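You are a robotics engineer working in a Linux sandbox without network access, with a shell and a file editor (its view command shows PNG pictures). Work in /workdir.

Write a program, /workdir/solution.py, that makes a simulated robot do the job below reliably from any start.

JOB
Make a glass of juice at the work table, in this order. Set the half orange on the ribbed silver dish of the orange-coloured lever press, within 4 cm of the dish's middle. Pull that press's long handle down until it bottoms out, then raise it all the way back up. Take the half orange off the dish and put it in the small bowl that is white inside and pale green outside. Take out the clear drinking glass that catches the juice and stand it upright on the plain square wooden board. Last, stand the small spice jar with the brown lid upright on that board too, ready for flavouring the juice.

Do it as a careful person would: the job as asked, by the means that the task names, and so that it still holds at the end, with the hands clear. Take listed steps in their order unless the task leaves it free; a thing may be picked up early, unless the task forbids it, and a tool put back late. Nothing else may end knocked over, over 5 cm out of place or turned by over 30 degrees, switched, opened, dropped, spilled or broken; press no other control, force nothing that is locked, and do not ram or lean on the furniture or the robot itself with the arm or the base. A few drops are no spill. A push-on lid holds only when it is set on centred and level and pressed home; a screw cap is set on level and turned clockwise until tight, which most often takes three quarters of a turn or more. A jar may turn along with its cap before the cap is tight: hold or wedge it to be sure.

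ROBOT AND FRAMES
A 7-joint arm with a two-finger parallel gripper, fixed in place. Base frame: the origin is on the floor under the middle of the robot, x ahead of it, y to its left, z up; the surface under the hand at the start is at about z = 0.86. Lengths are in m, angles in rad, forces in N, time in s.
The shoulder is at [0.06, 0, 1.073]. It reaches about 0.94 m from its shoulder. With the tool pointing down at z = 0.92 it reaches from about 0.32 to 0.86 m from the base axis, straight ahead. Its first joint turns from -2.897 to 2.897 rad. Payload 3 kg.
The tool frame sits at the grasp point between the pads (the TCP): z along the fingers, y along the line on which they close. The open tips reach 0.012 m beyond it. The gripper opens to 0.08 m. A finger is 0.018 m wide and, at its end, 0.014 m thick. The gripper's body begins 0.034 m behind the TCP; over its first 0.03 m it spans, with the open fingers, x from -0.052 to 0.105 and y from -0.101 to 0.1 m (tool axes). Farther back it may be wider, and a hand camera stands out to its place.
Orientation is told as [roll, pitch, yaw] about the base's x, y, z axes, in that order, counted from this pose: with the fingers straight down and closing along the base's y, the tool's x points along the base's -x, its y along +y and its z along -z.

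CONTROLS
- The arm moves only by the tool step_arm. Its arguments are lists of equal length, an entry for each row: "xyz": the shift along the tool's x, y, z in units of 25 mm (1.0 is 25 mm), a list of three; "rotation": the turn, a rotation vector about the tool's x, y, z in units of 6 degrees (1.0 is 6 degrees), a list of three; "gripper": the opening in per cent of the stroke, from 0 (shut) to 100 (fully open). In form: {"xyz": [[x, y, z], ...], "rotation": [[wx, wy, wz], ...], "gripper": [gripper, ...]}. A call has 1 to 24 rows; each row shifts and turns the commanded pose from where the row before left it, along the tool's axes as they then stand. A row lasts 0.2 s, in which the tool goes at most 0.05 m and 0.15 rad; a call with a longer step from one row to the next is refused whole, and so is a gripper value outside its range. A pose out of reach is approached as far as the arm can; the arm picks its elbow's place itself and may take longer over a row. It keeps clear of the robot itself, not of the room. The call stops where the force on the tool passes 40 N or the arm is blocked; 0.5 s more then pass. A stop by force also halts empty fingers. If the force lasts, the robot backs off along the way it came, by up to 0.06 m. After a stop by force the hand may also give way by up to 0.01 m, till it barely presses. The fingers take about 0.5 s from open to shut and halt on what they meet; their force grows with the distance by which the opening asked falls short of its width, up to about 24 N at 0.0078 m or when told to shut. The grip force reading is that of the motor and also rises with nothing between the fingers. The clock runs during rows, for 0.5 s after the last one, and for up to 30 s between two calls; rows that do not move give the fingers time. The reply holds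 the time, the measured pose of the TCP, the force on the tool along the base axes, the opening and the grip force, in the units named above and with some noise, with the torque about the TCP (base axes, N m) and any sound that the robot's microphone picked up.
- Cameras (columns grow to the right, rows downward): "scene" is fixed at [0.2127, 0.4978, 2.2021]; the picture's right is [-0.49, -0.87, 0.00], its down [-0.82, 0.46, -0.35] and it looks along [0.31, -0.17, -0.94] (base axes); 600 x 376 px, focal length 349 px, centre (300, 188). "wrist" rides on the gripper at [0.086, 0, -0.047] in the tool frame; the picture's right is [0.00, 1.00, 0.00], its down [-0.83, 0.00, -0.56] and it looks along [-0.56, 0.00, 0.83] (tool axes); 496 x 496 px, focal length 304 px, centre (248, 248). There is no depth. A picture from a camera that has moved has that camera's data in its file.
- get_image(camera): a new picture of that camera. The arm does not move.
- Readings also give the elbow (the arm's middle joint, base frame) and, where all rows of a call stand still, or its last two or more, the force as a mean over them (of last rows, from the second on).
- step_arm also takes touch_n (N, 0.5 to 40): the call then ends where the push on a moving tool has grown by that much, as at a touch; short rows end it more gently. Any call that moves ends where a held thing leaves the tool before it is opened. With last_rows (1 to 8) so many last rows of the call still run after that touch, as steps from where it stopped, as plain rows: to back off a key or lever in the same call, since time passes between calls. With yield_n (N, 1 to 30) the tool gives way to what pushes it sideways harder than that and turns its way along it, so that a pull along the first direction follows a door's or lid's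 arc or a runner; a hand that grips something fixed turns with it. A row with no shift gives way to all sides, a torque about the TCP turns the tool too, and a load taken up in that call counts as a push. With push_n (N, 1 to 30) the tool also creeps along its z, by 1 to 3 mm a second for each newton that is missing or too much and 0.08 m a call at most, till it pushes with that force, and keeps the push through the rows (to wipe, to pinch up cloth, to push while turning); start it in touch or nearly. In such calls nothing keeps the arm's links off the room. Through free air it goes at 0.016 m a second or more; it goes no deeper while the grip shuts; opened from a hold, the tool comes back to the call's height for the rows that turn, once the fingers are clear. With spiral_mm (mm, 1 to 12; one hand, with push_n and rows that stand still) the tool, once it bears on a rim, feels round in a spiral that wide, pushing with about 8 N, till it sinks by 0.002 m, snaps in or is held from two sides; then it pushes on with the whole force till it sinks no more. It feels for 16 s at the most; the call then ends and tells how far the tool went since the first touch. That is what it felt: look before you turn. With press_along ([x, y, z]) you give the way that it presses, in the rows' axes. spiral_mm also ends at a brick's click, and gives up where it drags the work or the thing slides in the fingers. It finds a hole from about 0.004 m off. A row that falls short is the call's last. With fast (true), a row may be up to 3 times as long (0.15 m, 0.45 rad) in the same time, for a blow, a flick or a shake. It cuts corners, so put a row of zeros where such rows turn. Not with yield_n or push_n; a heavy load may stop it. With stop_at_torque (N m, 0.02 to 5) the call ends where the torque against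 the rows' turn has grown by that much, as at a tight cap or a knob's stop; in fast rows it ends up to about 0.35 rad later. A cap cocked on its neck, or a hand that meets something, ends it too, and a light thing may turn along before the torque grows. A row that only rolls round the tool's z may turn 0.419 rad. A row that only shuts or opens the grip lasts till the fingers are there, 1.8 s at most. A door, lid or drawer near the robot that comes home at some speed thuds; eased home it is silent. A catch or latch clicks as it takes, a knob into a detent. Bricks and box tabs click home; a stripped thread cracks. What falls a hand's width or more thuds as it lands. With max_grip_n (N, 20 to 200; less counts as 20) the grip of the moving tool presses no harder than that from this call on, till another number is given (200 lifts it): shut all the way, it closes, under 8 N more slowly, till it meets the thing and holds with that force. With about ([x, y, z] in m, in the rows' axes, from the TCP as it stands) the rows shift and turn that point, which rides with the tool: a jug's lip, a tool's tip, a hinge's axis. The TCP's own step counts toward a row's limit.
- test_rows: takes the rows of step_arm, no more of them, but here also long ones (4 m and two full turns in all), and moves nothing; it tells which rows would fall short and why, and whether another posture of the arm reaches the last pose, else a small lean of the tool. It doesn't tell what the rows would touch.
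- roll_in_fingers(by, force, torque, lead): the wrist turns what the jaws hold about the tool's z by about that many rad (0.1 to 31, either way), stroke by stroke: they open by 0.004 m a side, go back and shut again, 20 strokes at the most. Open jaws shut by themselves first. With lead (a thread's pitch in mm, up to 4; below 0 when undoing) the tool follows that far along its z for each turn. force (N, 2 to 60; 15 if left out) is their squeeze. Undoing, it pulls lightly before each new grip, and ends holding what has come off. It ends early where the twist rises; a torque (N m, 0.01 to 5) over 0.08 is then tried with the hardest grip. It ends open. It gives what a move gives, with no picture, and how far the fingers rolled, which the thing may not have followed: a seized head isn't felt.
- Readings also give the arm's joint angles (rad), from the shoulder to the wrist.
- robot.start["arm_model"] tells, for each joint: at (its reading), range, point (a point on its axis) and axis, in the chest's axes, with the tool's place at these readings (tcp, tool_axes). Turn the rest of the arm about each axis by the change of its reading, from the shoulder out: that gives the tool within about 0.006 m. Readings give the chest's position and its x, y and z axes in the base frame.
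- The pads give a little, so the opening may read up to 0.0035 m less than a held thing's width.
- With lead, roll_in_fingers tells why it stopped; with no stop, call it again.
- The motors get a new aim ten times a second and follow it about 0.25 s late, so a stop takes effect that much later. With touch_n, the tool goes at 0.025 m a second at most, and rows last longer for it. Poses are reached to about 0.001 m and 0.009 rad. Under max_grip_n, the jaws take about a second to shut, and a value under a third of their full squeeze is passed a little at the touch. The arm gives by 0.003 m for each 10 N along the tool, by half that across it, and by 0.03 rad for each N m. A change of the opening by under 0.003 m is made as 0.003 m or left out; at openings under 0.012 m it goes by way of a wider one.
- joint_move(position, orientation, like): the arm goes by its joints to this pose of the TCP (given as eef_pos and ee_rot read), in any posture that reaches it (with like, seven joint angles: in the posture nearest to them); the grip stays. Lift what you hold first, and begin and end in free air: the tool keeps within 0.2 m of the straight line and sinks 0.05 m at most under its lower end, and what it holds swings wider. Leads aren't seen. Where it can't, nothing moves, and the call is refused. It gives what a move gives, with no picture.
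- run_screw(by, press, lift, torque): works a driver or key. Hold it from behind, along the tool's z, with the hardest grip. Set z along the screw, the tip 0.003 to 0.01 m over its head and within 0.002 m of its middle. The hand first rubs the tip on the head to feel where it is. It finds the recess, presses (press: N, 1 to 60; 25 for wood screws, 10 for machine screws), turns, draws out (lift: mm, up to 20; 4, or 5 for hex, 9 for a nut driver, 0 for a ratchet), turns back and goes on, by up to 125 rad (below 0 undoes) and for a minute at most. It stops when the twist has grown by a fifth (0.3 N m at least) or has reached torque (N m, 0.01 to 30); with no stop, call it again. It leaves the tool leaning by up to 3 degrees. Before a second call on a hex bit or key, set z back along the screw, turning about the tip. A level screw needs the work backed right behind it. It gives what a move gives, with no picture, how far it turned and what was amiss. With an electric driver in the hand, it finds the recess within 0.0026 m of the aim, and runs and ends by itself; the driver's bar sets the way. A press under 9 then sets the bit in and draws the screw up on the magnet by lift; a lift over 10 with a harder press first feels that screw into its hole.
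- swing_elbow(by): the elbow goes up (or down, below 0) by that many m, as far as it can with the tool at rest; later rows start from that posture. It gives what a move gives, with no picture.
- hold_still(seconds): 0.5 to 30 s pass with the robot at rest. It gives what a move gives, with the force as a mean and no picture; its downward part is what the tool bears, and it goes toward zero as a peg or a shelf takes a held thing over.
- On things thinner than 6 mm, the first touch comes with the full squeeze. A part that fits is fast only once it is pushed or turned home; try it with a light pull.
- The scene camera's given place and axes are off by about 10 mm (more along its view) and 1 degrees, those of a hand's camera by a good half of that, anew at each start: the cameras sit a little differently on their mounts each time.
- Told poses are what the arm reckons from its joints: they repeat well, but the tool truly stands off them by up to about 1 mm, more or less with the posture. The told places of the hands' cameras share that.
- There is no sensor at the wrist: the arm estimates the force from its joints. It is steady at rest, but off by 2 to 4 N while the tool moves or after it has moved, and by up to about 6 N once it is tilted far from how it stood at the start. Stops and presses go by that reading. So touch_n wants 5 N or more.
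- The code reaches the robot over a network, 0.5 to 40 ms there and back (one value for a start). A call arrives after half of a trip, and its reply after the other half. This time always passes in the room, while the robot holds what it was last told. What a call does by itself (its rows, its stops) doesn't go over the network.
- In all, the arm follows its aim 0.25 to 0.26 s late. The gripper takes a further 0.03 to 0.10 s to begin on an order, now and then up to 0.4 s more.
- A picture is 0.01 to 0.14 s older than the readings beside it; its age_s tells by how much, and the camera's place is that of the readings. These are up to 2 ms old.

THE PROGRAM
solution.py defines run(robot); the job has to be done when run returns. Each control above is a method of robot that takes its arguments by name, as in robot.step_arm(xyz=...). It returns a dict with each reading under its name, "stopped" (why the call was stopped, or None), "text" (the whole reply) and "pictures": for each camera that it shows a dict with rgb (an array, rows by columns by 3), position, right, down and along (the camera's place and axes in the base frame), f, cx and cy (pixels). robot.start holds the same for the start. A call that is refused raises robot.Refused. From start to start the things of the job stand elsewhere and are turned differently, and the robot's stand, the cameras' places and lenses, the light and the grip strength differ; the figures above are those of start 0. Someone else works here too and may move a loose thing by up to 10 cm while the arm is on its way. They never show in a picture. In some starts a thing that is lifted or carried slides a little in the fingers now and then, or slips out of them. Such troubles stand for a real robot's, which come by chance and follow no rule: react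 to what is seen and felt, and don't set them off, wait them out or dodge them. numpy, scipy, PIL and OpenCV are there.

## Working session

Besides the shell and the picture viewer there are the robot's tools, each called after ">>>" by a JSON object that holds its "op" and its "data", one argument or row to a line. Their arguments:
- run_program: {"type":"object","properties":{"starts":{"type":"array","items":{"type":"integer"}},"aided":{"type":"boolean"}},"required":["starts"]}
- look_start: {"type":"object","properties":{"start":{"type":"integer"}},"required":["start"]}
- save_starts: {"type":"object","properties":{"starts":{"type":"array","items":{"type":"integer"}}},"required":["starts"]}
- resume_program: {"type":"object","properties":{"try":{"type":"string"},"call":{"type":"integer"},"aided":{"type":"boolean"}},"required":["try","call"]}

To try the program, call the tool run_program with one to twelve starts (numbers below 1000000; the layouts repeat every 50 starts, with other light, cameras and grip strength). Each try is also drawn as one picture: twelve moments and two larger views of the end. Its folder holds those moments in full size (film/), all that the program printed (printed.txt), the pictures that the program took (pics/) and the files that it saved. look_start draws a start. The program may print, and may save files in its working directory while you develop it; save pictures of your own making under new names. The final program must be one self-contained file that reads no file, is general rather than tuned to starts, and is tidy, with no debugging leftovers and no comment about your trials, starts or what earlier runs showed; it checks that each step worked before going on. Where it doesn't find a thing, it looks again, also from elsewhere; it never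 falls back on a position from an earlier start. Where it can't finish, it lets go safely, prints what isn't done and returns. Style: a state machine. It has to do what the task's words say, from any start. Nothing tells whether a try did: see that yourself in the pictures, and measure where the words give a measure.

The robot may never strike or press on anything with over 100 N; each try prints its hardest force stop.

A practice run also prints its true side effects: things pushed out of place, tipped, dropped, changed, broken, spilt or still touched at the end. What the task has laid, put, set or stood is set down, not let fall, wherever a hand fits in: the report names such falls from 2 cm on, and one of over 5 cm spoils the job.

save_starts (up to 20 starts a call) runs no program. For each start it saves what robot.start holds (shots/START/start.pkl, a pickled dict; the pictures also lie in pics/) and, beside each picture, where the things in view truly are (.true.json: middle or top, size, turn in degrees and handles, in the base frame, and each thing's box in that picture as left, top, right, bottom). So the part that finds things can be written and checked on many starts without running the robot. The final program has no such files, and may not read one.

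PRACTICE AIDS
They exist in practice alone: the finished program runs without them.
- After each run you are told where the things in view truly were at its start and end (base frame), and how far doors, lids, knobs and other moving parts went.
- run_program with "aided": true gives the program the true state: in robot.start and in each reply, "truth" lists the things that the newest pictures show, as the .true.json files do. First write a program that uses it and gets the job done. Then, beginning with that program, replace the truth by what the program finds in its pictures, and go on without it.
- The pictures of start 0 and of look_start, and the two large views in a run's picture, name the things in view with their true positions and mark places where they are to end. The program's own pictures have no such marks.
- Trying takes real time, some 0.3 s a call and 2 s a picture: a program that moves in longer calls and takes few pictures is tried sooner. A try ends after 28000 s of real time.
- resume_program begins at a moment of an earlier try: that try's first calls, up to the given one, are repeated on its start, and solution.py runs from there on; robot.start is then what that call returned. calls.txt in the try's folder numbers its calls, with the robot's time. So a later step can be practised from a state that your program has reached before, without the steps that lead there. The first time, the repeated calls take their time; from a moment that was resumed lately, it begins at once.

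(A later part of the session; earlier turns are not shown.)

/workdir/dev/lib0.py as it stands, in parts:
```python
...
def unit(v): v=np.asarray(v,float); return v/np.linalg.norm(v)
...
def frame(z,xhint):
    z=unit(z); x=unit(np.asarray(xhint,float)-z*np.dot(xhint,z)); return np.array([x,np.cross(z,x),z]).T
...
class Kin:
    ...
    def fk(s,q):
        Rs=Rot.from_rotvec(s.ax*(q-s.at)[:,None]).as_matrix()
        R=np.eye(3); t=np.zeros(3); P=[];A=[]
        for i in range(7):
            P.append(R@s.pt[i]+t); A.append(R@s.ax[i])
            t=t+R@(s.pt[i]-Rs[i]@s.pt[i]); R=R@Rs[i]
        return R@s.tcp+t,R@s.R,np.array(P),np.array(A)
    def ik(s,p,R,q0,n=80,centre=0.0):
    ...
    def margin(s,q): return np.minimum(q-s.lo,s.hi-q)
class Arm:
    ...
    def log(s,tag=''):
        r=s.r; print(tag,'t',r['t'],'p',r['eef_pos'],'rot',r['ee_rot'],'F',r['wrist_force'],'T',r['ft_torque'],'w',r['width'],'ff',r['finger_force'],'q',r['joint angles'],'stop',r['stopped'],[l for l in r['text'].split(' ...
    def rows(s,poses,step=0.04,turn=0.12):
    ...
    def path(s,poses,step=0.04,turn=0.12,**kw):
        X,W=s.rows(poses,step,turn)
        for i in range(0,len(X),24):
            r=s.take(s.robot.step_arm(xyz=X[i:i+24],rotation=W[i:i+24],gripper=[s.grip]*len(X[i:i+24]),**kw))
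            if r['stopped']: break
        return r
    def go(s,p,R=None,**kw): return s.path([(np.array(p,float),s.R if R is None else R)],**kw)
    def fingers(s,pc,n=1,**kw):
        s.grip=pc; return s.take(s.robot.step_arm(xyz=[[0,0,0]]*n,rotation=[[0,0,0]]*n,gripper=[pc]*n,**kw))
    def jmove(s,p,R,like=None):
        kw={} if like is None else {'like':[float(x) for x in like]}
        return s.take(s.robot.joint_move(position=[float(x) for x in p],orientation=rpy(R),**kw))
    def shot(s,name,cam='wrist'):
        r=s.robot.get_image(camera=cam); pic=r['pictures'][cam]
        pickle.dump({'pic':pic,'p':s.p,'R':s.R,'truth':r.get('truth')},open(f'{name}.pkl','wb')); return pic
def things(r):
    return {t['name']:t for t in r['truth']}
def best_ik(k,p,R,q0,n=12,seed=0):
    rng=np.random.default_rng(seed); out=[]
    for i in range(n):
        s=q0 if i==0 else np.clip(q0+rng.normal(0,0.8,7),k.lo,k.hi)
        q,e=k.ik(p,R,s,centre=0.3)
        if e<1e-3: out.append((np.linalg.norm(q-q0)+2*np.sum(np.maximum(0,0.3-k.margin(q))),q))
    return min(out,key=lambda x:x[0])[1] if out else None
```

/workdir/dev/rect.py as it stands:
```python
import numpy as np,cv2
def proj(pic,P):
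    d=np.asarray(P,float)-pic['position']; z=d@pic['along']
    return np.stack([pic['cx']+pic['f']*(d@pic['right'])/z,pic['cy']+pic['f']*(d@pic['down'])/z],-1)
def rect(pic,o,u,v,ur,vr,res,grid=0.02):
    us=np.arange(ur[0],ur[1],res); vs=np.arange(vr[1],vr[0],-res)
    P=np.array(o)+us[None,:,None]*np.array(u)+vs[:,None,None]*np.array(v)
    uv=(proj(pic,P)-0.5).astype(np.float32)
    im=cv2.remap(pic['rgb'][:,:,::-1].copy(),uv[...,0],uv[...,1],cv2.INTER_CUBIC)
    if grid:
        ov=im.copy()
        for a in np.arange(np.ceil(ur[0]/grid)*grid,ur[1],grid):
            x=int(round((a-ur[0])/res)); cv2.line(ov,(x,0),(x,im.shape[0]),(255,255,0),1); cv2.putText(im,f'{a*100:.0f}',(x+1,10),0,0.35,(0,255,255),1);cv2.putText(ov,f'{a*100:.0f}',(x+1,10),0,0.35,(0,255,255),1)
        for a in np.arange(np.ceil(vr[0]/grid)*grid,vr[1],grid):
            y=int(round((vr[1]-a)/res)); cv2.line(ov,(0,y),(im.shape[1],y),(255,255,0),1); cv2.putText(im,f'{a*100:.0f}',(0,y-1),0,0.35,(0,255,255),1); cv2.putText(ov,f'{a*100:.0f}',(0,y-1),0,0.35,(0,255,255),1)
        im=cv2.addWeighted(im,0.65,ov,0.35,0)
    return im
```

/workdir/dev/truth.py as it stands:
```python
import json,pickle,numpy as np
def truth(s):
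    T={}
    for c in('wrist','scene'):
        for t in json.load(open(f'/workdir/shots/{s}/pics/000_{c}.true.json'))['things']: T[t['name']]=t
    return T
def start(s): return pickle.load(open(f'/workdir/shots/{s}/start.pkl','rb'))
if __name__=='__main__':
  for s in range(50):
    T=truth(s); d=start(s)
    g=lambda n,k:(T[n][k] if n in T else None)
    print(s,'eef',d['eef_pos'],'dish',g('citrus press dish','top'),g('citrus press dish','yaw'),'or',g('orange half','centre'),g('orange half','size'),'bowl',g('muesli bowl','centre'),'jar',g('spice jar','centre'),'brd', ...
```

View /workdir/pics/m.png

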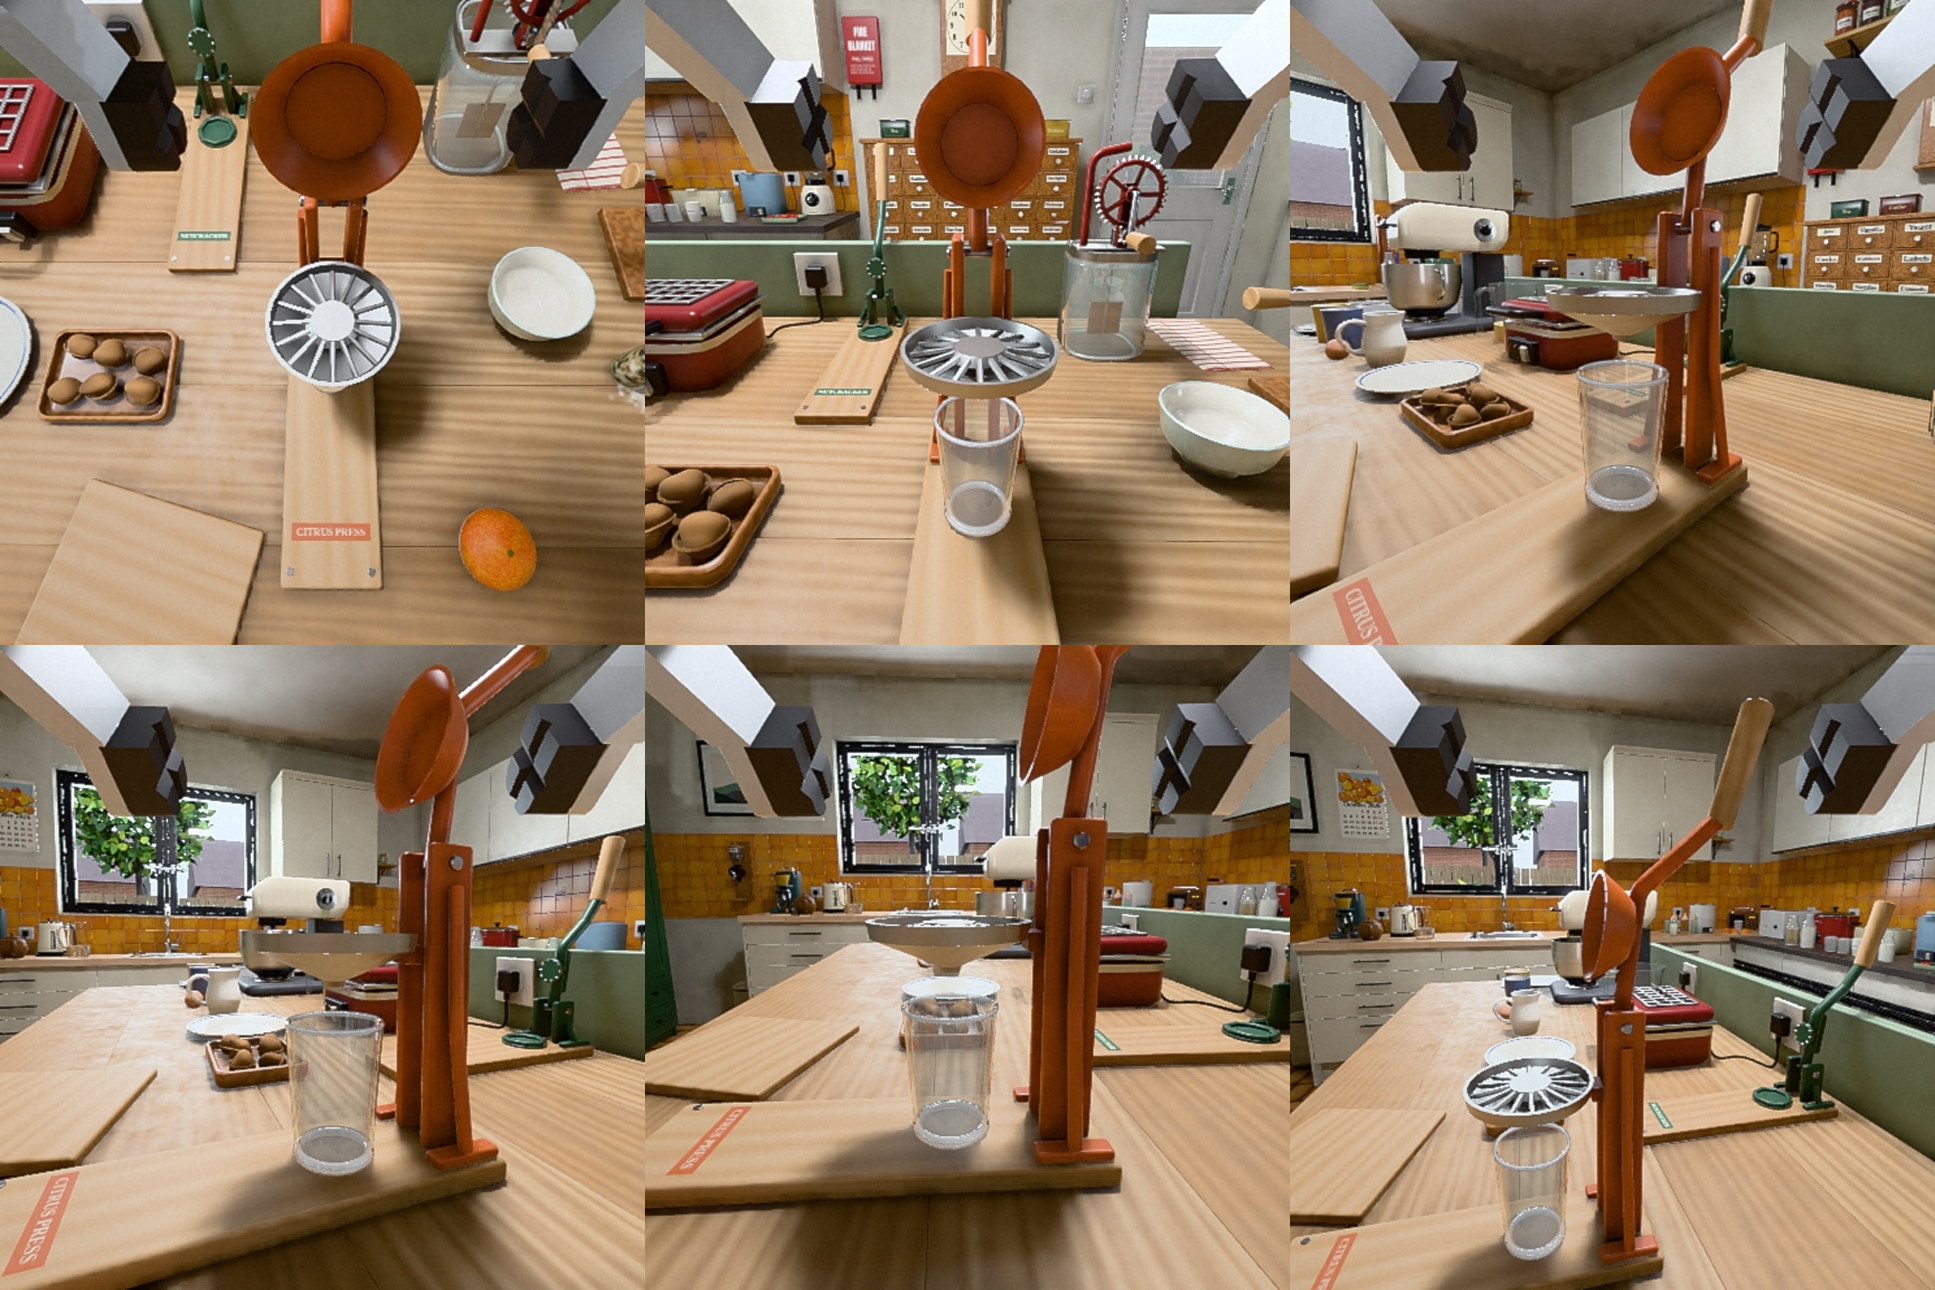

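```bash
cd /workdir; cat > dev/cal.py <<'E'
import numpy as np,cv2
from scipy.spatial.transform import Rotation as Rot
from scipy.optimize import least_squares
def axes(pic):
    return Rot.from_matrix(np.array([pic['right'],pic['down'],pic['along']]).T).as_matrix()
def corrected(pic,x):
    R=axes(pic); R2=R@Rot.from_rotvec(x[3:6]).as_matrix()
    o=dict(pic); o['position']=pic['position']+R@x[:3]; o['right'],o['down'],o['along']=R2.T; return o
def calibrate(pics,verbose=True,extra=False):
    sift=cv2.SIFT_create(contrastThreshold=0.015)
    F=[]
    for p in pics:
        g=cv2.resize(cv2.cvtColor(p['rgb'],cv2.COLOR_RGB2GRAY),None,fx=1,fy=1)
        k,d=sift.detectAndCompute(g,None); F.append((np.array([x.pt for x in k])+0.5-0.25,d))
    M=[]
    bf=cv2.BFMatcher()
    for i in range(len(pics)):
        for j in range(i+1,len(pics)):
            for m,n in bf.knnMatch(F[i][1],F[j][1],k=2):
                if m.distance<0.75*n.distance:
                    a,b=F[i][0][m.queryIdx],F[j][0][m.trainIdx]
                    if np.linalg.norm(a-b)>3: M.append([i,j,*a,*b])
    M=np.array(M); I=M[:,0].astype(int); J=M[:,1].astype(int)
    Rs=np.array([axes(p) for p in pics]); Ps=np.array([p['position'] for p in pics]); f=pics[0]['f']
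    def res(x):
        R=Rs@Rot.from_rotvec(x[3:6]).as_matrix(); P=Ps+Rs@x[:3]
        ff=f*(1+x[6]) if extra else f
        def ray(uv,K):
            n=(uv-248)/ff
            if extra: n=n*(1+x[7]*(n**2).sum(1))[:,None]
            d=np.c_[n,np.ones(len(n))]; return np.einsum('nij,nj->ni',R[K],d)
        a=ray(M[:,2:4],I); b=ray(M[:,4:6],J); t=P[J]-P[I]
        na=np.cross(t,b); nb=np.cross(t,a); e=(a*na).sum(1)
        ga=np.einsum('nji,nj->ni',R[I],na)[:,:2]; gb=np.einsum('nji,nj->ni',R[J],nb)[:,:2]
        return f*e/np.sqrt((ga**2).sum(1)+(gb**2).sum(1))
    x=np.zeros(8 if extra else 6); sc=np.array([.005]*3+[.01]*3+[.02,.05])[:len(x)]
    for gate in (15,5,2):
        ok=np.abs(res(x))<gate
        s=least_squares(lambda x:np.r_[res(x)[ok],0.5*x/sc],x,loss='soft_l1',f_scale=gate/5,x_scale=sc); x=s.x
    r=res(x)[ok]
    if verbose: print('matches',len(M),ok.sum(),'rms',r.std().round(3),'t mm',(x[:3]*1e3).round(2),'r deg',np.degrees(x[3:6]).round(2),x[6:].round(4),'sd',(np.sqrt(np.diag(np.linalg.inv(s.jac.T@s.jac)))*r.std()*1e3).round(2))
    return x
E
python3 - <<'E'
import sys; sys.path.insert(0,'/workdir/dev')
import pickle
from rect import *; from cal import *; from truth import *
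L=lambda i:pickle.load(open(f'runs/005_start1/v{i}.pkl','rb'))['pic']
pics=[L(i) for i in (0,1,3,4,5,6,7)]+[start(1)['pictures']['wrist']]
calibrate(pics,extra=True)
x=calibrate(pics)
C=lambda i:corrected(L(i),x)
a=rect(C(5),[0.605,0.33,0],[1,0,0],[0,0,1],(-0.12,0.16),(0.84,1.36),0.0005)[:1040]
b=rect(C(6),[0.605,0.33,0],[1,0,0],[0,0,1],(-0.10,0.26),(0.84,1.36),0.0005)[:1040]
c=rect(C(0),[0.605,0.33,1.029],[0,-1,0],[1,0,0],(-0.1,0.1),(-0.1,0.1),0.0005)
d=rect(C(0),[0.605,0.33,0.876],[0,-1,0],[1,0,0],(-0.1,0.1),(-0.30,0.02),0.0005)
cd=np.vstack([c,d])[:a.shape[0]]
cv2.imwrite('pics/side.png',np.hstack([a,b,cd]))
E
```

```text
matches 1835 691 rms 0.775 t mm [ 6.28 -2.34 -0.53] r deg [0.32 0.21 0.22] [ 0.004  -0.0006] sd [0.61 0.93 1.18 1.26 1.04 0.61 2.   2.43]
matches 1835 690 rms 0.771 t mm [ 6.71 -2.45  1.48] r deg [0.32 0.16 0.24] [] sd [0.56 0.88 0.58 1.19 0.99 0.6 ]
```

View /workdir/pics/side.png

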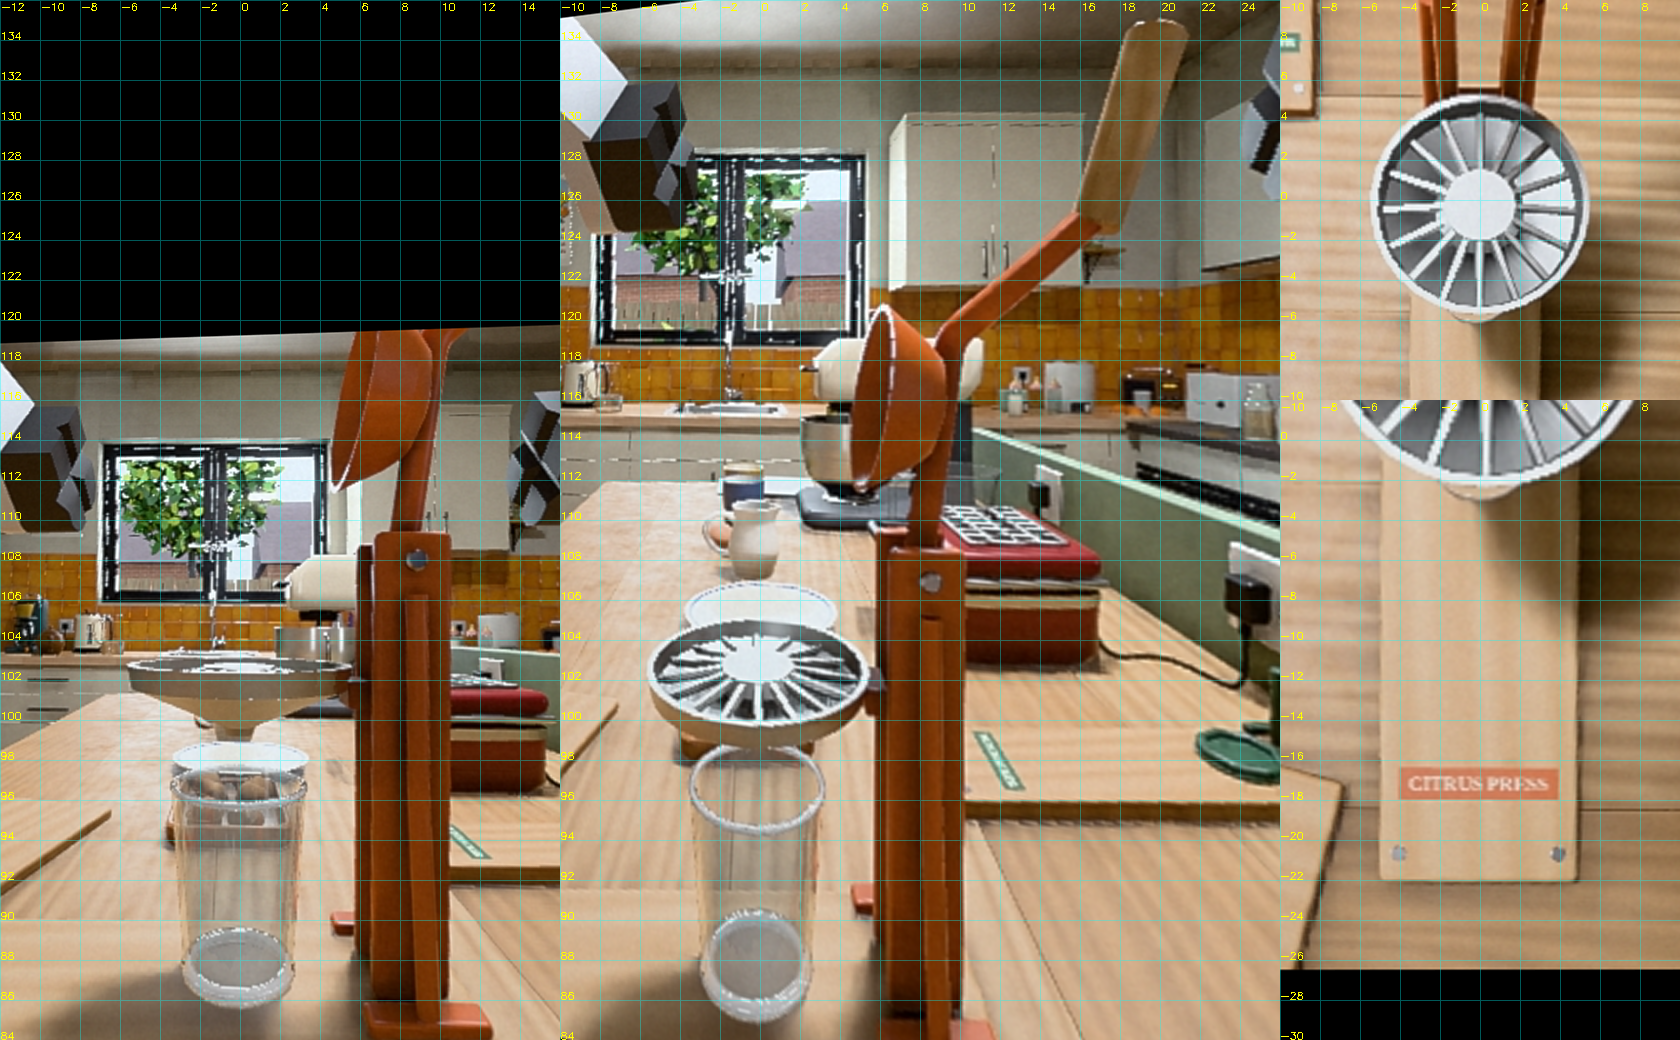

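```bash
cd /workdir; python3 - <<'E'
import sys; sys.path.insert(0,'/workdir/dev')
from truth import *
for s in range(50):
    p=start(s)['pictures']; print(s,p['scene']['position'],p['scene']['along'],p['scene']['f'],p['wrist']['f'],p['scene']['rgb'].shape,p['wrist']['rgb'].shape)
E
cat > dev/e2.py <<'E'
def run(robot):
    a=Arm(robot)
    S=robot.start['pictures']['scene']; c=S['position']; al=S['along']
    a.go(a.p+[0,0,0.1])
    P=c+al*0.42
    out=unit([P[0],P[1],0]); z=unit(out-al*np.dot(out,al))
    for i,xh in enumerate([np.cross(al,z),al,-al,-np.cross(al,z)]):
        R=frame(z,xh); p=P+0.06*z
        q=best_ik(a.kin,p,R,a.q,n=30); print(i,p,q)
        if q is None: continue
        try: a.jmove(p,R,q); a.log()
        except robot.Refused as e: print(e); continue
        robot.hold_still(seconds=0.5)
        a.shot(f's{i}','scene')
E
cat dev/lib0.py dev/e2.py > solution.py
```

```text
0 [0.2127 0.4978 2.2021] [ 0.3067 -0.1728 -0.936 ] 349.1 303.5 (376, 600, 3) (496, 496, 3)
1 [0.3764 0.4112 2.1624] [ 0.1558 -0.0641 -0.9857] 335.8 303.5 (376, 600, 3) (496, 496, 3)
2 [0.2942 0.2741 2.1999] [ 0.2652  0.0331 -0.9636] 378.7 303.5 (376, 600, 3) (496, 496, 3)
3 [0.5555 0.556  2.2274] [ 0.0353 -0.1908 -0.981 ] 425.7 303.5 (376, 600, 3) (496, 496, 3)
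4 [0.255  0.4399 2.1555] [ 0.2373 -0.1902 -0.9526] 344.2 303.5 (376, 600, 3) (496, 496, 3)
5 [0.3736 0.2357 2.2298] [ 0.1736  0.0611 -0.9829] 407.0 303.5 (376, 600, 3) (496, 496, 3)
6 [0.6993 0.5833 2.2215] [-0.1542 -0.2592 -0.9534] 516.5 303.5 (376, 600, 3) (496, 496, 3)
7 [0.632  0.6559 2.2156] [-0.1148 -0.3145 -0.9423] 429.1 303.5 (376, 600, 3) (496, 496, 3)
8 [0.3325 0.4705 2.173 ] [ 0.1441 -0.1834 -0.9724] 363.1 303.5 (376, 600, 3) (496, 496, 3)
9 [0.4888 0.5508 2.1876] [ 0.0778 -0.1827 -0.9801] 342.6 303.5 (376, 600, 3) (496, 496, 3)
10 [0.3578 0.5041 2.1762] [ 0.1415 -0.1726 -0.9748] 362.5 303.5 (376, 600, 3) (496, 496, 3)
11 [0.3123 0.664  2.1704] [ 0.1182 -0.3414 -0.9324] 320.9 303.5 (376, 600, 3) (496, 496, 3)
12 [0.3456 0.5658 2.1106] [ 0.2064 -0.2607 -0.9431] 338.6 303.5 (376, 600, 3) (496, 496, 3)
13 [0.3515 0.4919 2.2697] [ 0.1156 -0.1918 -0.9746] 298.5 303.5 (376, 600, 3) (496, 496, 3)
14 [0.29   0.7629 2.1766] [ 0.1709 -0.3356 -0.9264] 302.3 303.5 (376, 600, 3) (496, 496, 3)
15 [0.4907 0.5475 2.1363] [ 0.0634 -0.2481 -0.9667] 443.4 303.5 (376, 600, 3) (496, 496, 3)
16 [0.4671 0.5132 2.1655] [ 0.1004 -0.1784 -0.9788] 371.3 303.5 (376, 600, 3) (496, 496, 3)
17 [0.3366 0.4572 2.2332] [ 0.1237 -0.1859 -0.9748] 378.8 303.5 (376, 600, 3) (496, 496, 3)
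18 [ 0.6712 -0.0558  2.1238] [-0.0829  0.2766 -0.9574] 495.0 303.5 (376, 600, 3) (496, 496, 3)
19 [0.3728 0.2139 2.2385] [ 0.0863 -0.0806 -0.993 ] 360.6 303.5 (376, 600, 3) (496, 496, 3)
20 [0.4842 0.3961 2.2446] [ 0.0291 -0.1425 -0.9894] 350.8 303.5 (376, 600, 3) (496, 496, 3)
21 [0.3088 0.5687 2.1898] [ 0.1398 -0.2573 -0.9562] 335.4 303.5 (376, 600, 3) (496, 496, 3)
22 [0.5928 0.5829 2.1808] [-0.0749 -0.3218 -0.9438] 408.0 303.5 (376, 600, 3) (496, 496, 3)
23 [0.3215 0.5887 2.2635] [ 0.1355 -0.1147 -0.9841] 309.2 303.5 (376, 600, 3) (496, 496, 3)
24 [0.8316 0.7754 2.0219] [-0.299  -0.5134 -0.8044] 516.5 303.5 (376, 600, 3) (496, 496, 3)
25 [0.7818 0.0875 2.1914] [-0.3133  0.1162 -0.9425] 516.5 303.5 (376, 600, 3) (496, 496, 3)
26 [0.3698 0.4001 2.206 ] [ 0.1133 -0.1179 -0.9865] 356.1 303.5 (376, 600, 3) (496, 496, 3)
27 [0.3609 0.378  2.1949] [ 0.208  -0.0957 -0.9734] 347.7 303.5 (376, 600, 3) (496, 496, 3)
28 [5.710e-01 5.000e-04 2.241e+00] [ 0.0563 -0.111  -0.9922] 309.5 303.5 (376, 600, 3) (496, 496, 3)
29 [0.3821 0.4149 2.2505] [ 0.1603 -0.1191 -0.9799] 359.6 303.5 (376, 600, 3) (496, 496, 3)
30 [ 0.3479 -0.3256  2.2335] [ 0.142   0.0643 -0.9878] 503.2 303.5 (376, 600, 3) (496, 496, 3)
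31 [ 0.6187 -0.0402  2.1121] [-0.0367  0.2558 -0.966 ] 475.0 303.5 (376, 600, 3) (496, 496, 3)
32 [0.5225 0.2362 2.0854] [-0.0256 -0.4146 -0.9096] 324.1 303.5 (376, 600, 3) (496, 496, 3)
33 [0.2832 1.1458 1.7154] [ 0.184  -0.786  -0.5901] 301.8 303.5 (376, 600, 3) (496, 496, 3)
34 [0.3754 0.0859 2.1679] [ 0.1174  0.2051 -0.9717] 405.9 303.5 (376, 600, 3) (496, 496, 3)
35 [0.322  0.4186 2.1404] [ 0.2041 -0.1471 -0.9678] 349.7 303.5 (376, 600, 3) (496, 496, 3)
36 [ 0.5094 -0.1403  2.204 ] [ 0.0429  0.262  -0.9641] 404.6 303.5 (376, 600, 3) (496, 496, 3)
37 [0.6243 0.7151 2.149 ] [-0.0832 -0.3469 -0.9342] 422.2 303.5 (376, 600, 3) (496, 496, 3)
38 [0.5678 0.5612 2.2333] [-0.0354 -0.2099 -0.9771] 458.8 303.5 (376, 600, 3) (496, 496, 3)
39 [0.5828 0.5596 2.0949] [-0.1055 -0.3065 -0.946 ] 478.4 303.5 (376, 600, 3) (496, 496, 3)
40 [0.4324 0.0535 2.1499] [ 0.0761  0.1569 -0.9847] 375.8 303.5 (376, 600, 3) (496, 496, 3)
41 [0.4619 0.4665 2.206 ] [ 0.1207 -0.1422 -0.9824] 405.2 303.5 (376, 600, 3) (496, 496, 3)
42 [0.4011 0.092  2.2516] [ 0.0295  0.0821 -0.9962] 363.3 303.5 (376, 600, 3) (496, 496, 3)
43 [0.3591 0.4089 2.2208] [ 0.1462 -0.0763 -0.9863] 342.8 303.5 (376, 600, 3) (496, 496, 3)
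44 [0.6862 0.3966 2.1829] [-0.1369 -0.298  -0.9447] 452.5 303.5 (376, 600, 3) (496, 496, 3)
45 [0.5617 0.6257 2.1995] [-0.0229 -0.254  -0.9669] 438.9 303.5 (376, 600, 3) (496, 496, 3)
46 [0.3098 0.4806 2.1451] [ 0.1955 -0.1754 -0.9649] 367.7 303.5 (376, 600, 3) (496, 496, 3)
47 [ 0.5734 -0.0271  2.2176] [-0.0058  0.2207 -0.9753] 349.5 303.5 (376, 600, 3) (496, 496, 3)
48 [0.4996 0.4827 2.2386] [ 0.027  -0.1999 -0.9795] 383.2 303.5 (376, 600, 3) (496, 496, 3)
49 [ 0.0959 -0.6667  1.9183] [ 0.3656  0.5805 -0.7275] 300.9 303.5 (376, 600, 3) (496, 496, 3)
```

>>> {"op": "run_program", "data": {
  "starts": [30],
  "aided": true
}}

```text
start 30: the program ran to its end; ended at 1 s after 1 calls; force stops 0; side effects: none; picture: runs/006_start30/film.png
truly, at the start (base frame, m): orange half middle [0.353, -0.289, 0.878], turned 141.0 degrees; citrus press dish top [0.626, -0.301, 1.029], turned -135.0 degrees; citrus press lever middle [0.712, -0.386, 1.212], turned to -0.0 degrees (shut 0.0, open 106.0); muesli bowl middle [0.515, -0.645, 0.89], turned 150.0 degrees; juice glass middle [0.626, -0.301, 0.924], turned 45.0 degrees; fruit board top [0.676, 0.074, 0.871], turned -10.0 degrees; spice jar middle [0.297, -0.482, 0.903], turned -101.0 degrees
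truly, at the end (base frame, m): orange half middle [0.353, -0.289, 0.878], turned 141.0 degrees; citrus press dish top [0.626, -0.301, 1.029], turned -135.0 degrees; citrus press lever middle [0.712, -0.386, 1.212], turned to -0.0 degrees (shut 0.0, open 106.0); muesli bowl middle [0.515, -0.645, 0.89], turned 150.0 degrees; juice glass middle [0.626, -0.301, 0.924], turned 45.0 degrees; fruit board top [0.676, 0.074, 0.871], turned -10.0 degrees; spice jar middle [0.297, -0.482, 0.903], turned -101.0 degrees
truly, parts that move: citrus press lever turns from 0 (shut) to 106 (open) degrees: -0 at the start, -0 to -0 on the way, -0 at the end
0 [ 0.45542785 -0.33445557  1.8231739 ] None
1 [ 0.45542785 -0.33445557  1.8231739 ] None
2 [ 0.45542785 -0.33445557  1.8231739 ] None
3 [ 0.45542785 -0.33445557  1.8231739 ] None
```

```bash
cd /workdir; sed -i 's/P=c+al\*0.42/P=c+al*0.58/' dev/e2.py; cat dev/lib0.py dev/e2.py > solution.py
```

```text
(no output)
```

>>> {"op": "run_program", "data": {
  "starts": [30],
  "aided": true
}}

```text
start 30: the program ran to its end; ended at 3 s after 5 calls; force stops 0; side effects: none; picture: runs/007_start30/film.png
truly, at the start (base frame, m): orange half middle [0.353, -0.289, 0.878], turned 141.0 degrees; citrus press dish top [0.626, -0.301, 1.029], turned -135.0 degrees; citrus press lever middle [0.712, -0.386, 1.212], turned to -0.0 degrees (shut 0.0, open 106.0); muesli bowl middle [0.515, -0.645, 0.89], turned 150.0 degrees; juice glass middle [0.626, -0.301, 0.924], turned 45.0 degrees; fruit board top [0.676, 0.074, 0.871], turned -10.0 degrees; spice jar middle [0.297, -0.482, 0.903], turned -101.0 degrees
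truly, at the end (base frame, m): orange half middle [0.353, -0.289, 0.878], turned 141.0 degrees; citrus press dish top [0.626, -0.301, 1.029], turned -135.0 degrees; citrus press lever middle [0.712, -0.386, 1.212], turned to -0.0 degrees (shut 0.0, open 106.0); muesli bowl middle [0.515, -0.645, 0.89], turned 150.0 degrees; juice glass middle [0.626, -0.301, 0.924], turned 45.0 degrees; fruit board top [0.676, 0.074, 0.871], turned -10.0 degrees; spice jar middle [0.297, -0.482, 0.903], turned -101.0 degrees
truly, parts that move: citrus press lever turns from 0 (shut) to 106 (open) degrees: -0 at the start, -0 to -0 on the way, -0 at the end
0 [ 0.47957114 -0.32213692  1.66546271] [-0.25903842 -0.3599811  -0.31711775  1.68865275 -0.24448812  0.14401704
 -1.30842734]
it found no way there; nothing moved
1 [ 0.47957114 -0.32213692  1.66546271] [-0.66615617 -0.33946886  0.02953466  1.68840668  0.25434109  0.14449644
 -0.10527952]
it found no way there; nothing moved
2 [ 0.47957114 -0.32213692  1.66546271] [ 0.26180324 -0.46341321 -0.68431561  1.62481852 -0.87468172  0.2601361
 -2.460733  ]
it found no way there; nothing moved
3 [ 0.47957114 -0.32213692  1.66546271] [-1.06163205 -0.35804917  0.34580419  1.65144832  0.66339874  0.20222674
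  1.18167198]
it found no way there; nothing moved
```

```bash
cd /workdir; cat > dev/e2.py <<'E'
def run(robot):
    a=Arm(robot)
    S=robot.start['pictures']['scene']; c=S['position']; al=S['along']
    a.go(a.p+[0,0,0.1])
    P=c+al*0.58
    out=unit([P[0],P[1],0]); z=unit(out-al*np.dot(out,al))
    for i,xh in enumerate([al,np.cross(al,z),-al]):
        R=frame(z,xh); p=P+0.10*z
        X,W=a.rows([(p,R)],0.1,0.3)
        print(robot.test_rows(xyz=X,rotation=W,gripper=[100]*len(X)))
        a.go(p,R); a.log()
        robot.hold_still(seconds=0.5)
        a.shot(f's{i}','scene')
E
cat dev/lib0.py dev/e2.py > solution.py
```

```text
(no output)
```

>>> {"op": "run_program", "data": {
  "starts": [30],
  "aided": true
}}

```text
start 30: the program ran to its end; ended at 15 s after 13 calls; force stops 0; side effects: none; picture: runs/008_start30/film.png
truly, at the start (base frame, m): orange half middle [0.353, -0.289, 0.878], turned 141.0 degrees; citrus press dish top [0.626, -0.301, 1.029], turned -135.0 degrees; citrus press lever middle [0.712, -0.386, 1.212], turned to -0.0 degrees (shut 0.0, open 106.0); muesli bowl middle [0.515, -0.645, 0.89], turned 150.0 degrees; juice glass middle [0.626, -0.301, 0.924], turned 45.0 degrees; fruit board top [0.676, 0.074, 0.871], turned -10.0 degrees; spice jar middle [0.297, -0.482, 0.903], turned -101.0 degrees
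truly, at the end (base frame, m): orange half middle [0.353, -0.289, 0.878], turned 141.0 degrees; citrus press lever middle [0.712, -0.386, 1.212], turned to -0.0 degrees (shut 0.0, open 106.0); muesli bowl middle [0.515, -0.645, 0.89], turned 150.0 degrees; fruit board top [0.676, 0.074, 0.871], turned -10.0 degrees; spice jar middle [0.297, -0.482, 0.903], turned -101.0 degrees
truly, parts that move: citrus press lever turns from 0 (shut) to 106 (open) degrees: -0 at the start, -0 to -0 on the way, -0 at the end
': 141.0, 'tilt': 0, 'foot_top_z': [0.86, 0.897]}, {'name': 'citrus press dish', 'top': [0.626, -0.301, 1.029], 'size': [0.07, 0.07], 'yaw': -135.0}, {'name': 'citrus press lever', 'centre': [0.712, -0.386, 1.212], 'handles': [[0.755, -0.43, 1.297]], 'moves': 'turns', 'axis': [-0.71, -0.71, 0.0], 'pivot': [0.682, -0.357, 1.079], 'now': -0.0, 'shut_open': [0.0, 106.0]}, {'name': 'muesli bowl', 'centre': [0.515, -0.645, 0.89], 'size': [0.116, 0.116, 0.061], 'yaw': 150.0, 'tilt': 0, 'foot_top_z': [0.86, 0.921]}, {'name': 'juice glass', 'centre': [0.626, -0.301, 0.924], 'size': [0.068, 0.065, 0.095], 'yaw': 45.0, 'tilt': 0, 'foot_top_z': [0.876, 0.971]}, {'name': 'fruit board', 'top': [0.676, 0.074, 0.871], 'size': [0.18, 0.17], 'yaw': -10.0}, {'name': 'spice jar', 'centre': [0.297, -0.482, 0.903], 'size': [0.044, 0.044, 0.086], 'yaw': -101.0, 'tilt': 0, 'foot_top_z': [0.86, 0.946]}], 'pictures': {}}
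 t 9.4 p [0.5123, -0.3443, 1.6681] rot [-1.653, -0.132, 0.976] F [6.2, -0.7, -0.9] T [0.14, 0.06, -0.18] w 0.0799 ff 0.0 q [-0.195, -0.237, -0.387, 1.566, -0.169, 0.145, -1.363] stop None ["joints allow a turn about the tool's z of: [4.189, -2.793]"]
{'stopped': None, 'text': 'every row is in reach', 'every row is in reach': '', 'truth': [{'name': 'orange half', 'centre': [0.353, -0.289, 0.878], 'size': [0.074, 0.074, 0.037], 'yaw': 141.0, 'tilt': 0, 'foot_top_z': [0.86, 0.897]}, {'name': 'citrus press dish', 'top': [0.626, -0.301, 1.029], 'size': [0.07, 0.07], 'yaw': -135.0}, {'name': 'citrus press lever', 'centre': [0.712, -0.386, 1.212], 'handles': [[0.755, -0.43, 1.297]], 'moves': 'turns', 'axis': [-0.71, -0.71, 0.0], 'pivot': [0.682, -0.357, 1.079], 'now': -0.0, 'shut_open': [0.0, 106.0]}, {'name': 'muesli bowl', 'centre': [0.515, -0.645, 0.89], 'size': [0.116, 0.116, 0.061], 'yaw': 150.0, 'tilt': 0, 'foot_top_z': [0.86, 0.921]}, {'name': 'juice glass', 'centre': [0.626, -0.301, 0.924], 'size': [0.068, 0.065, 0.095], 'yaw': 45.0, 'tilt': 0, 'foot_top_z': [0.876, 0.971]}, {'name': 'fruit board', 'top': [0.676, 0.074, 0.871], 'size': [0.18, 0.17], 'yaw': -10.0}, {'name': 'spice jar', 'centre': [0.297, -0.482, 0.903], 'size': [0.044, 0.044, 0.086], 'yaw': -101.0, 'tilt': 0, 'foot_top_z': [0.86, 0.946]}], 'pictures': {}}
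 t 13.8 p [0.5117, -0.3438, 1.6687] rot [-2.138, 1.41, 0.408] F [3.6, -2.0, -0.5] T [0.18, 0.03, 0.0] w 0.0799 ff 0.0 q [0.168, -0.29, -0.689, 1.543, -0.501, 0.171, -2.702] stop None ["joints allow a turn about the tool's z of: [5.585, -1.222]"]
```

```bash
cd /workdir; python3 - <<'E'
import sys; sys.path.insert(0,'/workdir/dev')
import pickle
from rect import *
o=[]
for i in range(3):
    d=pickle.load(open(f'runs/008_start30/s{i}.pkl','rb')); R=d['R']
    u=R[:,1] if i!=1 else R[:,0]
    o.append(rect(d['pic'],d['p'],u,R[:,2],(-0.14,0.14),(-0.30,0.05),0.0005)[:700,:560])
cv2.imwrite('pics/m.png',np.hstack(o))
E
```

```text
(no output)
```

View /workdir/pics/m.png

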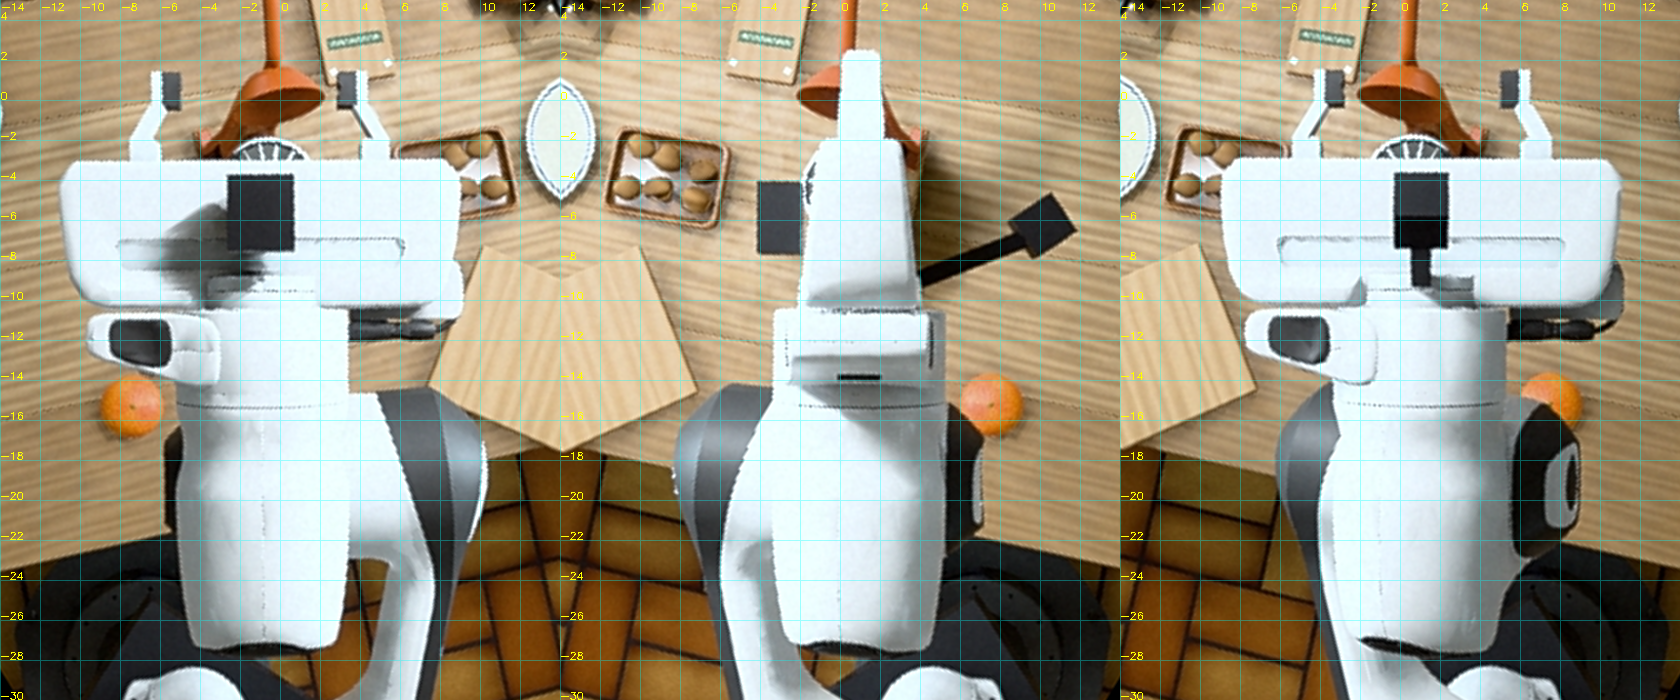

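```bash
cd /workdir; cat > dev/k1.py <<'E'
import sys; sys.path.insert(0,'/workdir/dev')
from lib0 import *; from truth import *
np.set_printoptions(linewidth=200,suppress=True)
st=start(1); k=Kin(st)
rng=np.random.default_rng(0)
def side(az,th): 
    z=np.array([np.cos(az)*np.cos(th),np.sin(az)*np.cos(th),-np.sin(th)]); return frame(z,[0,0,1])
for D,a0 in (((0.605,0.28),0),((0.605,0.08),0),((0.59,-0.265),-45)):
  for psi in (-40,-20,0,20,40,60):
    R=side(np.radians(a0+psi),np.radians(10)); h=unit([R[0,2],R[1,2],0])
    res=[]
    for t in range(40):
        q,e=k.ik(np.r_[D,0.957]-0.12*h,R,rng.uniform(k.lo,k.hi)*[.6,.6,.6,1,1,1,1],centre=0.5)
        if e>1e-3: continue
        q2,e=k.ik(np.r_[D,0.957],R,q)
        if e>1e-3: continue
        P=k.fk(q)[2]; P2=k.fk(q2)[2]
        if min(P[3,2],P2[3,2])<1.15 or abs(q[0]-np.radians(a0))>2.2: continue
        res.append((min(k.margin(q).min(),k.margin(q2).min()),q,q2,P[3],P[4]))
    res.sort(key=lambda x:-x[0]); seen=set()
    for m,q,q2,el,wr in res:
        key=(q[4]>0,)
        if key in seen: continue
        seen.add(key); print(D,psi,round(m,2),q.round(2),q2.round(2),'elb',el.round(2),'wr',wr.round(2))
E
python3 dev/k1.py
```

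```text
(0.605, 0.28) -40 1.01 [ 0.79  0.49  0.25  2.01 -1.42  1.61 -0.63] [ 0.65  0.47  0.15  2.03 -1.58  1.43 -0.66] elb [0.2  0.17 1.31] wr [0.33 0.44 1.06]
(0.605, 0.28) -20 0.66 [ 1.85  0.39 -0.92  2.37 -1.55  1.03 -0.51] [ 1.6   0.57 -0.96  2.2  -1.7   0.78 -0.46] elb [0.08 0.18 1.35] wr [0.3  0.35 1.07]
(0.605, 0.28) 0 0.49 [-0.86 -0.7   1.68  2.55 -2.11  0.57  0.01] [-1.37 -0.72  1.93  2.24 -2.32  0.53  0.1 ] elb [-0.01  0.21  1.31] wr [0.3  0.28 1.08]
(0.605, 0.28) 40 0.1 [-0.48 -0.03  0.79  2.73  2.68  1.01  0.21] [-0.41  0.35  0.81  2.33  2.76  0.78 -0.04] elb [0.13 0.03 1.39] wr [0.36 0.1  1.08]
(0.605, 0.28) 60 0.54 [ 1.81 -0.85 -1.68  2.5   1.85  0.45  0.11] [ 2.26 -0.87 -1.86  2.2   2.1   0.42 -0.03] elb [ 0.2  -0.22  1.27] wr [0.44 0.02 1.08]
(0.605, 0.08) -40 0.51 [ 1.4   0.19 -0.68  2.52 -1.57  1.24 -0.48] [ 1.21  0.32 -0.81  2.4  -1.78  1.01 -0.45] elb [0.13 0.11 1.37] wr [0.34 0.25 1.07]
(0.605, 0.08) -20 0.32 [-0.92 -0.81  1.55  2.71 -2.    0.5   0.02] [-1.46 -0.71  1.78  2.43 -2.29  0.56  0.13] elb [-0.01  0.23  1.29] wr [0.32 0.19 1.08]
(0.605, 0.08) 20 0.07 [ 1.14 -0.54 -1.35  2.87  2.64  0.79 -0.28] [ 1.95 -0.32 -1.91  2.54  2.79  0.83 -0.13] elb [ 0.07 -0.17  1.35] wr [ 0.32 -0.05  1.08]
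(0.605, 0.08) 40 0.35 [-1.91  0.87  1.58  2.69  1.84  0.44  0.07] [-1.41  0.8   1.38  2.41  2.18  0.48 -0.1 ] elb [ 0.06 -0.26  1.28] wr [ 0.36 -0.11  1.08]
(0.605, 0.08) 60 0.57 [-0.39  0.18 -0.06  2.47  1.56  1.39  0.5 ] [-0.24  0.24  0.09  2.38  1.8   1.22  0.51] elb [ 0.19 -0.06  1.37] wr [ 0.41 -0.17  1.07]
(0.59, -0.265) -40 0.8 [-0.52  0.41  0.65  2.24 -1.61  1.63 -0.57] [-0.67  0.42  0.53  2.2  -1.8   1.45 -0.62] elb [ 0.25 -0.05  1.34] wr [0.52 0.04 1.07]
(0.59, -0.265) -20 0.51 [-1.73 -0.85  1.68  2.53 -1.57  0.48 -0.33] [-2.16 -0.93  1.79  2.26 -1.87  0.37 -0.11] elb [0.18 0.23 1.28] wr [0.43 0.   1.08]
(0.59, -0.265) 0 0.27 [ 0.74 -0.08 -0.96  2.77 -2.49  1.09 -0.31] [ 0.64  0.38 -0.99  2.38 -2.59  0.77  0.01] elb [ 0.12 -0.03  1.39] wr [ 0.35 -0.07  1.08]
(0.59, -0.265) 40 0.35 [-2.37  0.64  1.54  2.66  2.32  0.64 -0.15] [-1.79  0.62  1.22  2.34  2.51  0.63 -0.18] elb [-0.02 -0.19  1.33] wr [ 0.28 -0.25  1.08]
(0.59, -0.265) 60 0.53 [ 0.83 -0.81 -1.72  2.51  1.45  0.55  0.43] [ 1.23 -0.93 -1.79  2.26  1.72  0.38  0.23] elb [-0.04 -0.23  1.28] wr [ 0.28 -0.31  1.07]
```

```bash
cd /workdir; cat >> dev/lib0.py <<'E'
UP=np.array([0,0,1.])
def hd(az): return np.array([np.cos(az),np.sin(az),0])
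def pitched(az,th):
    "tool heading az, th below the horizontal, camera underneath / behind"
    z=hd(az)*np.cos(th)-UP*np.sin(th); y=hd(az+np.pi/2); return np.array([np.cross(y,z),y,z]).T
def tr(robot,cam='scene'):
    return things(robot.get_image(camera=cam))
E
cat > dev/e3.py <<'E'
D2R=np.pi/180
def run(robot):
    a=Arm(robot)
    T=things(robot.start); D=np.array(T['citrus press dish']['top']); az=(T['citrus press dish']['yaw']+90)*D2R; A=hd(az)
    O=np.array(T['orange half']['centre']); O[2]=0.86
    R=pitched(az,70*D2R)
    a.go(O+UP*0.12,R); a.log('above'); a.shot('o0')
    a.go(O+UP*0.05,R); a.log('above'); a.shot('o1')
    a.go(O+UP*0.0165,R,step=0.005,touch_n=8); a.log('down'); a.shot('o2')
    a.fingers(0); a.log('grip'); a.shot('o3')
    a.go(O+UP*0.05,R,step=0.01); a.log('up'); a.shot('o4')
    a.path([(np.r_[O[:2],1.08],R),(D-A*0.10+UP*0.045,R),(D+UP*0.04,R)],step=0.02); a.log('over'); a.shot('o5'); a.shot('s5','scene')
    a.go(D+UP*0.012,R,step=0.003,touch_n=6); a.log('set'); a.shot('o6')
    a.fingers(100); a.log('open'); print(tr(robot,'wrist'))
    a.path([(a.p+UP*0.03-A*0.01,R),(D-A*0.12+UP*0.12,R)],step=0.02); a.log('away'); a.shot('o7')
    PV=D+A*0.08+UP*0.05
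    def H(phi,s): 
        v=np.array([0.103+0.276*s,0.218+0.961*s]); c,sn=np.cos(phi),np.sin(phi)
        return PV+A*(c*v[0]-sn*v[1])+UP*(sn*v[0]+c*v[1])
    s=0.03; R=pitched(az,30*D2R)
    a.path([(H(0,s)-A*0.22,pitched(az,45*D2R)),(H(0,s)-R[:,2]*0.07,R)]); a.log('pre'); a.shot('l0')
    a.go(H(0,s)-R[:,2]*0.003,R,step=0.01); a.log('at'); a.shot('l1')
    a.fingers(0); a.log('grip'); a.shot('l2')
    for ph in range(10,111,10):
        Rn=pitched(az,(30+ph*0.4)*D2R)
        a.path([(H((ph-5)*D2R,s)-Rn[:,2]*0.003,pitched(az,(30+(ph-5)*0.4)*D2R)),(H(ph*D2R,s)-Rn[:,2]*0.003,Rn)],step=0.01); a.log(f'ph{ph}')
        a.shot(f'p{ph}'); print(tr(robot).get('citrus press lever'))
        if ph in (20,50,80):
            a.fingers(60,n=5); a.log('released'); print(tr(robot).get('citrus press lever')); a.fingers(0); a.log('regrip')
    print(tr(robot))
E
cat dev/lib0.py dev/e3.py > solution.py
```

```text
(no output)
```

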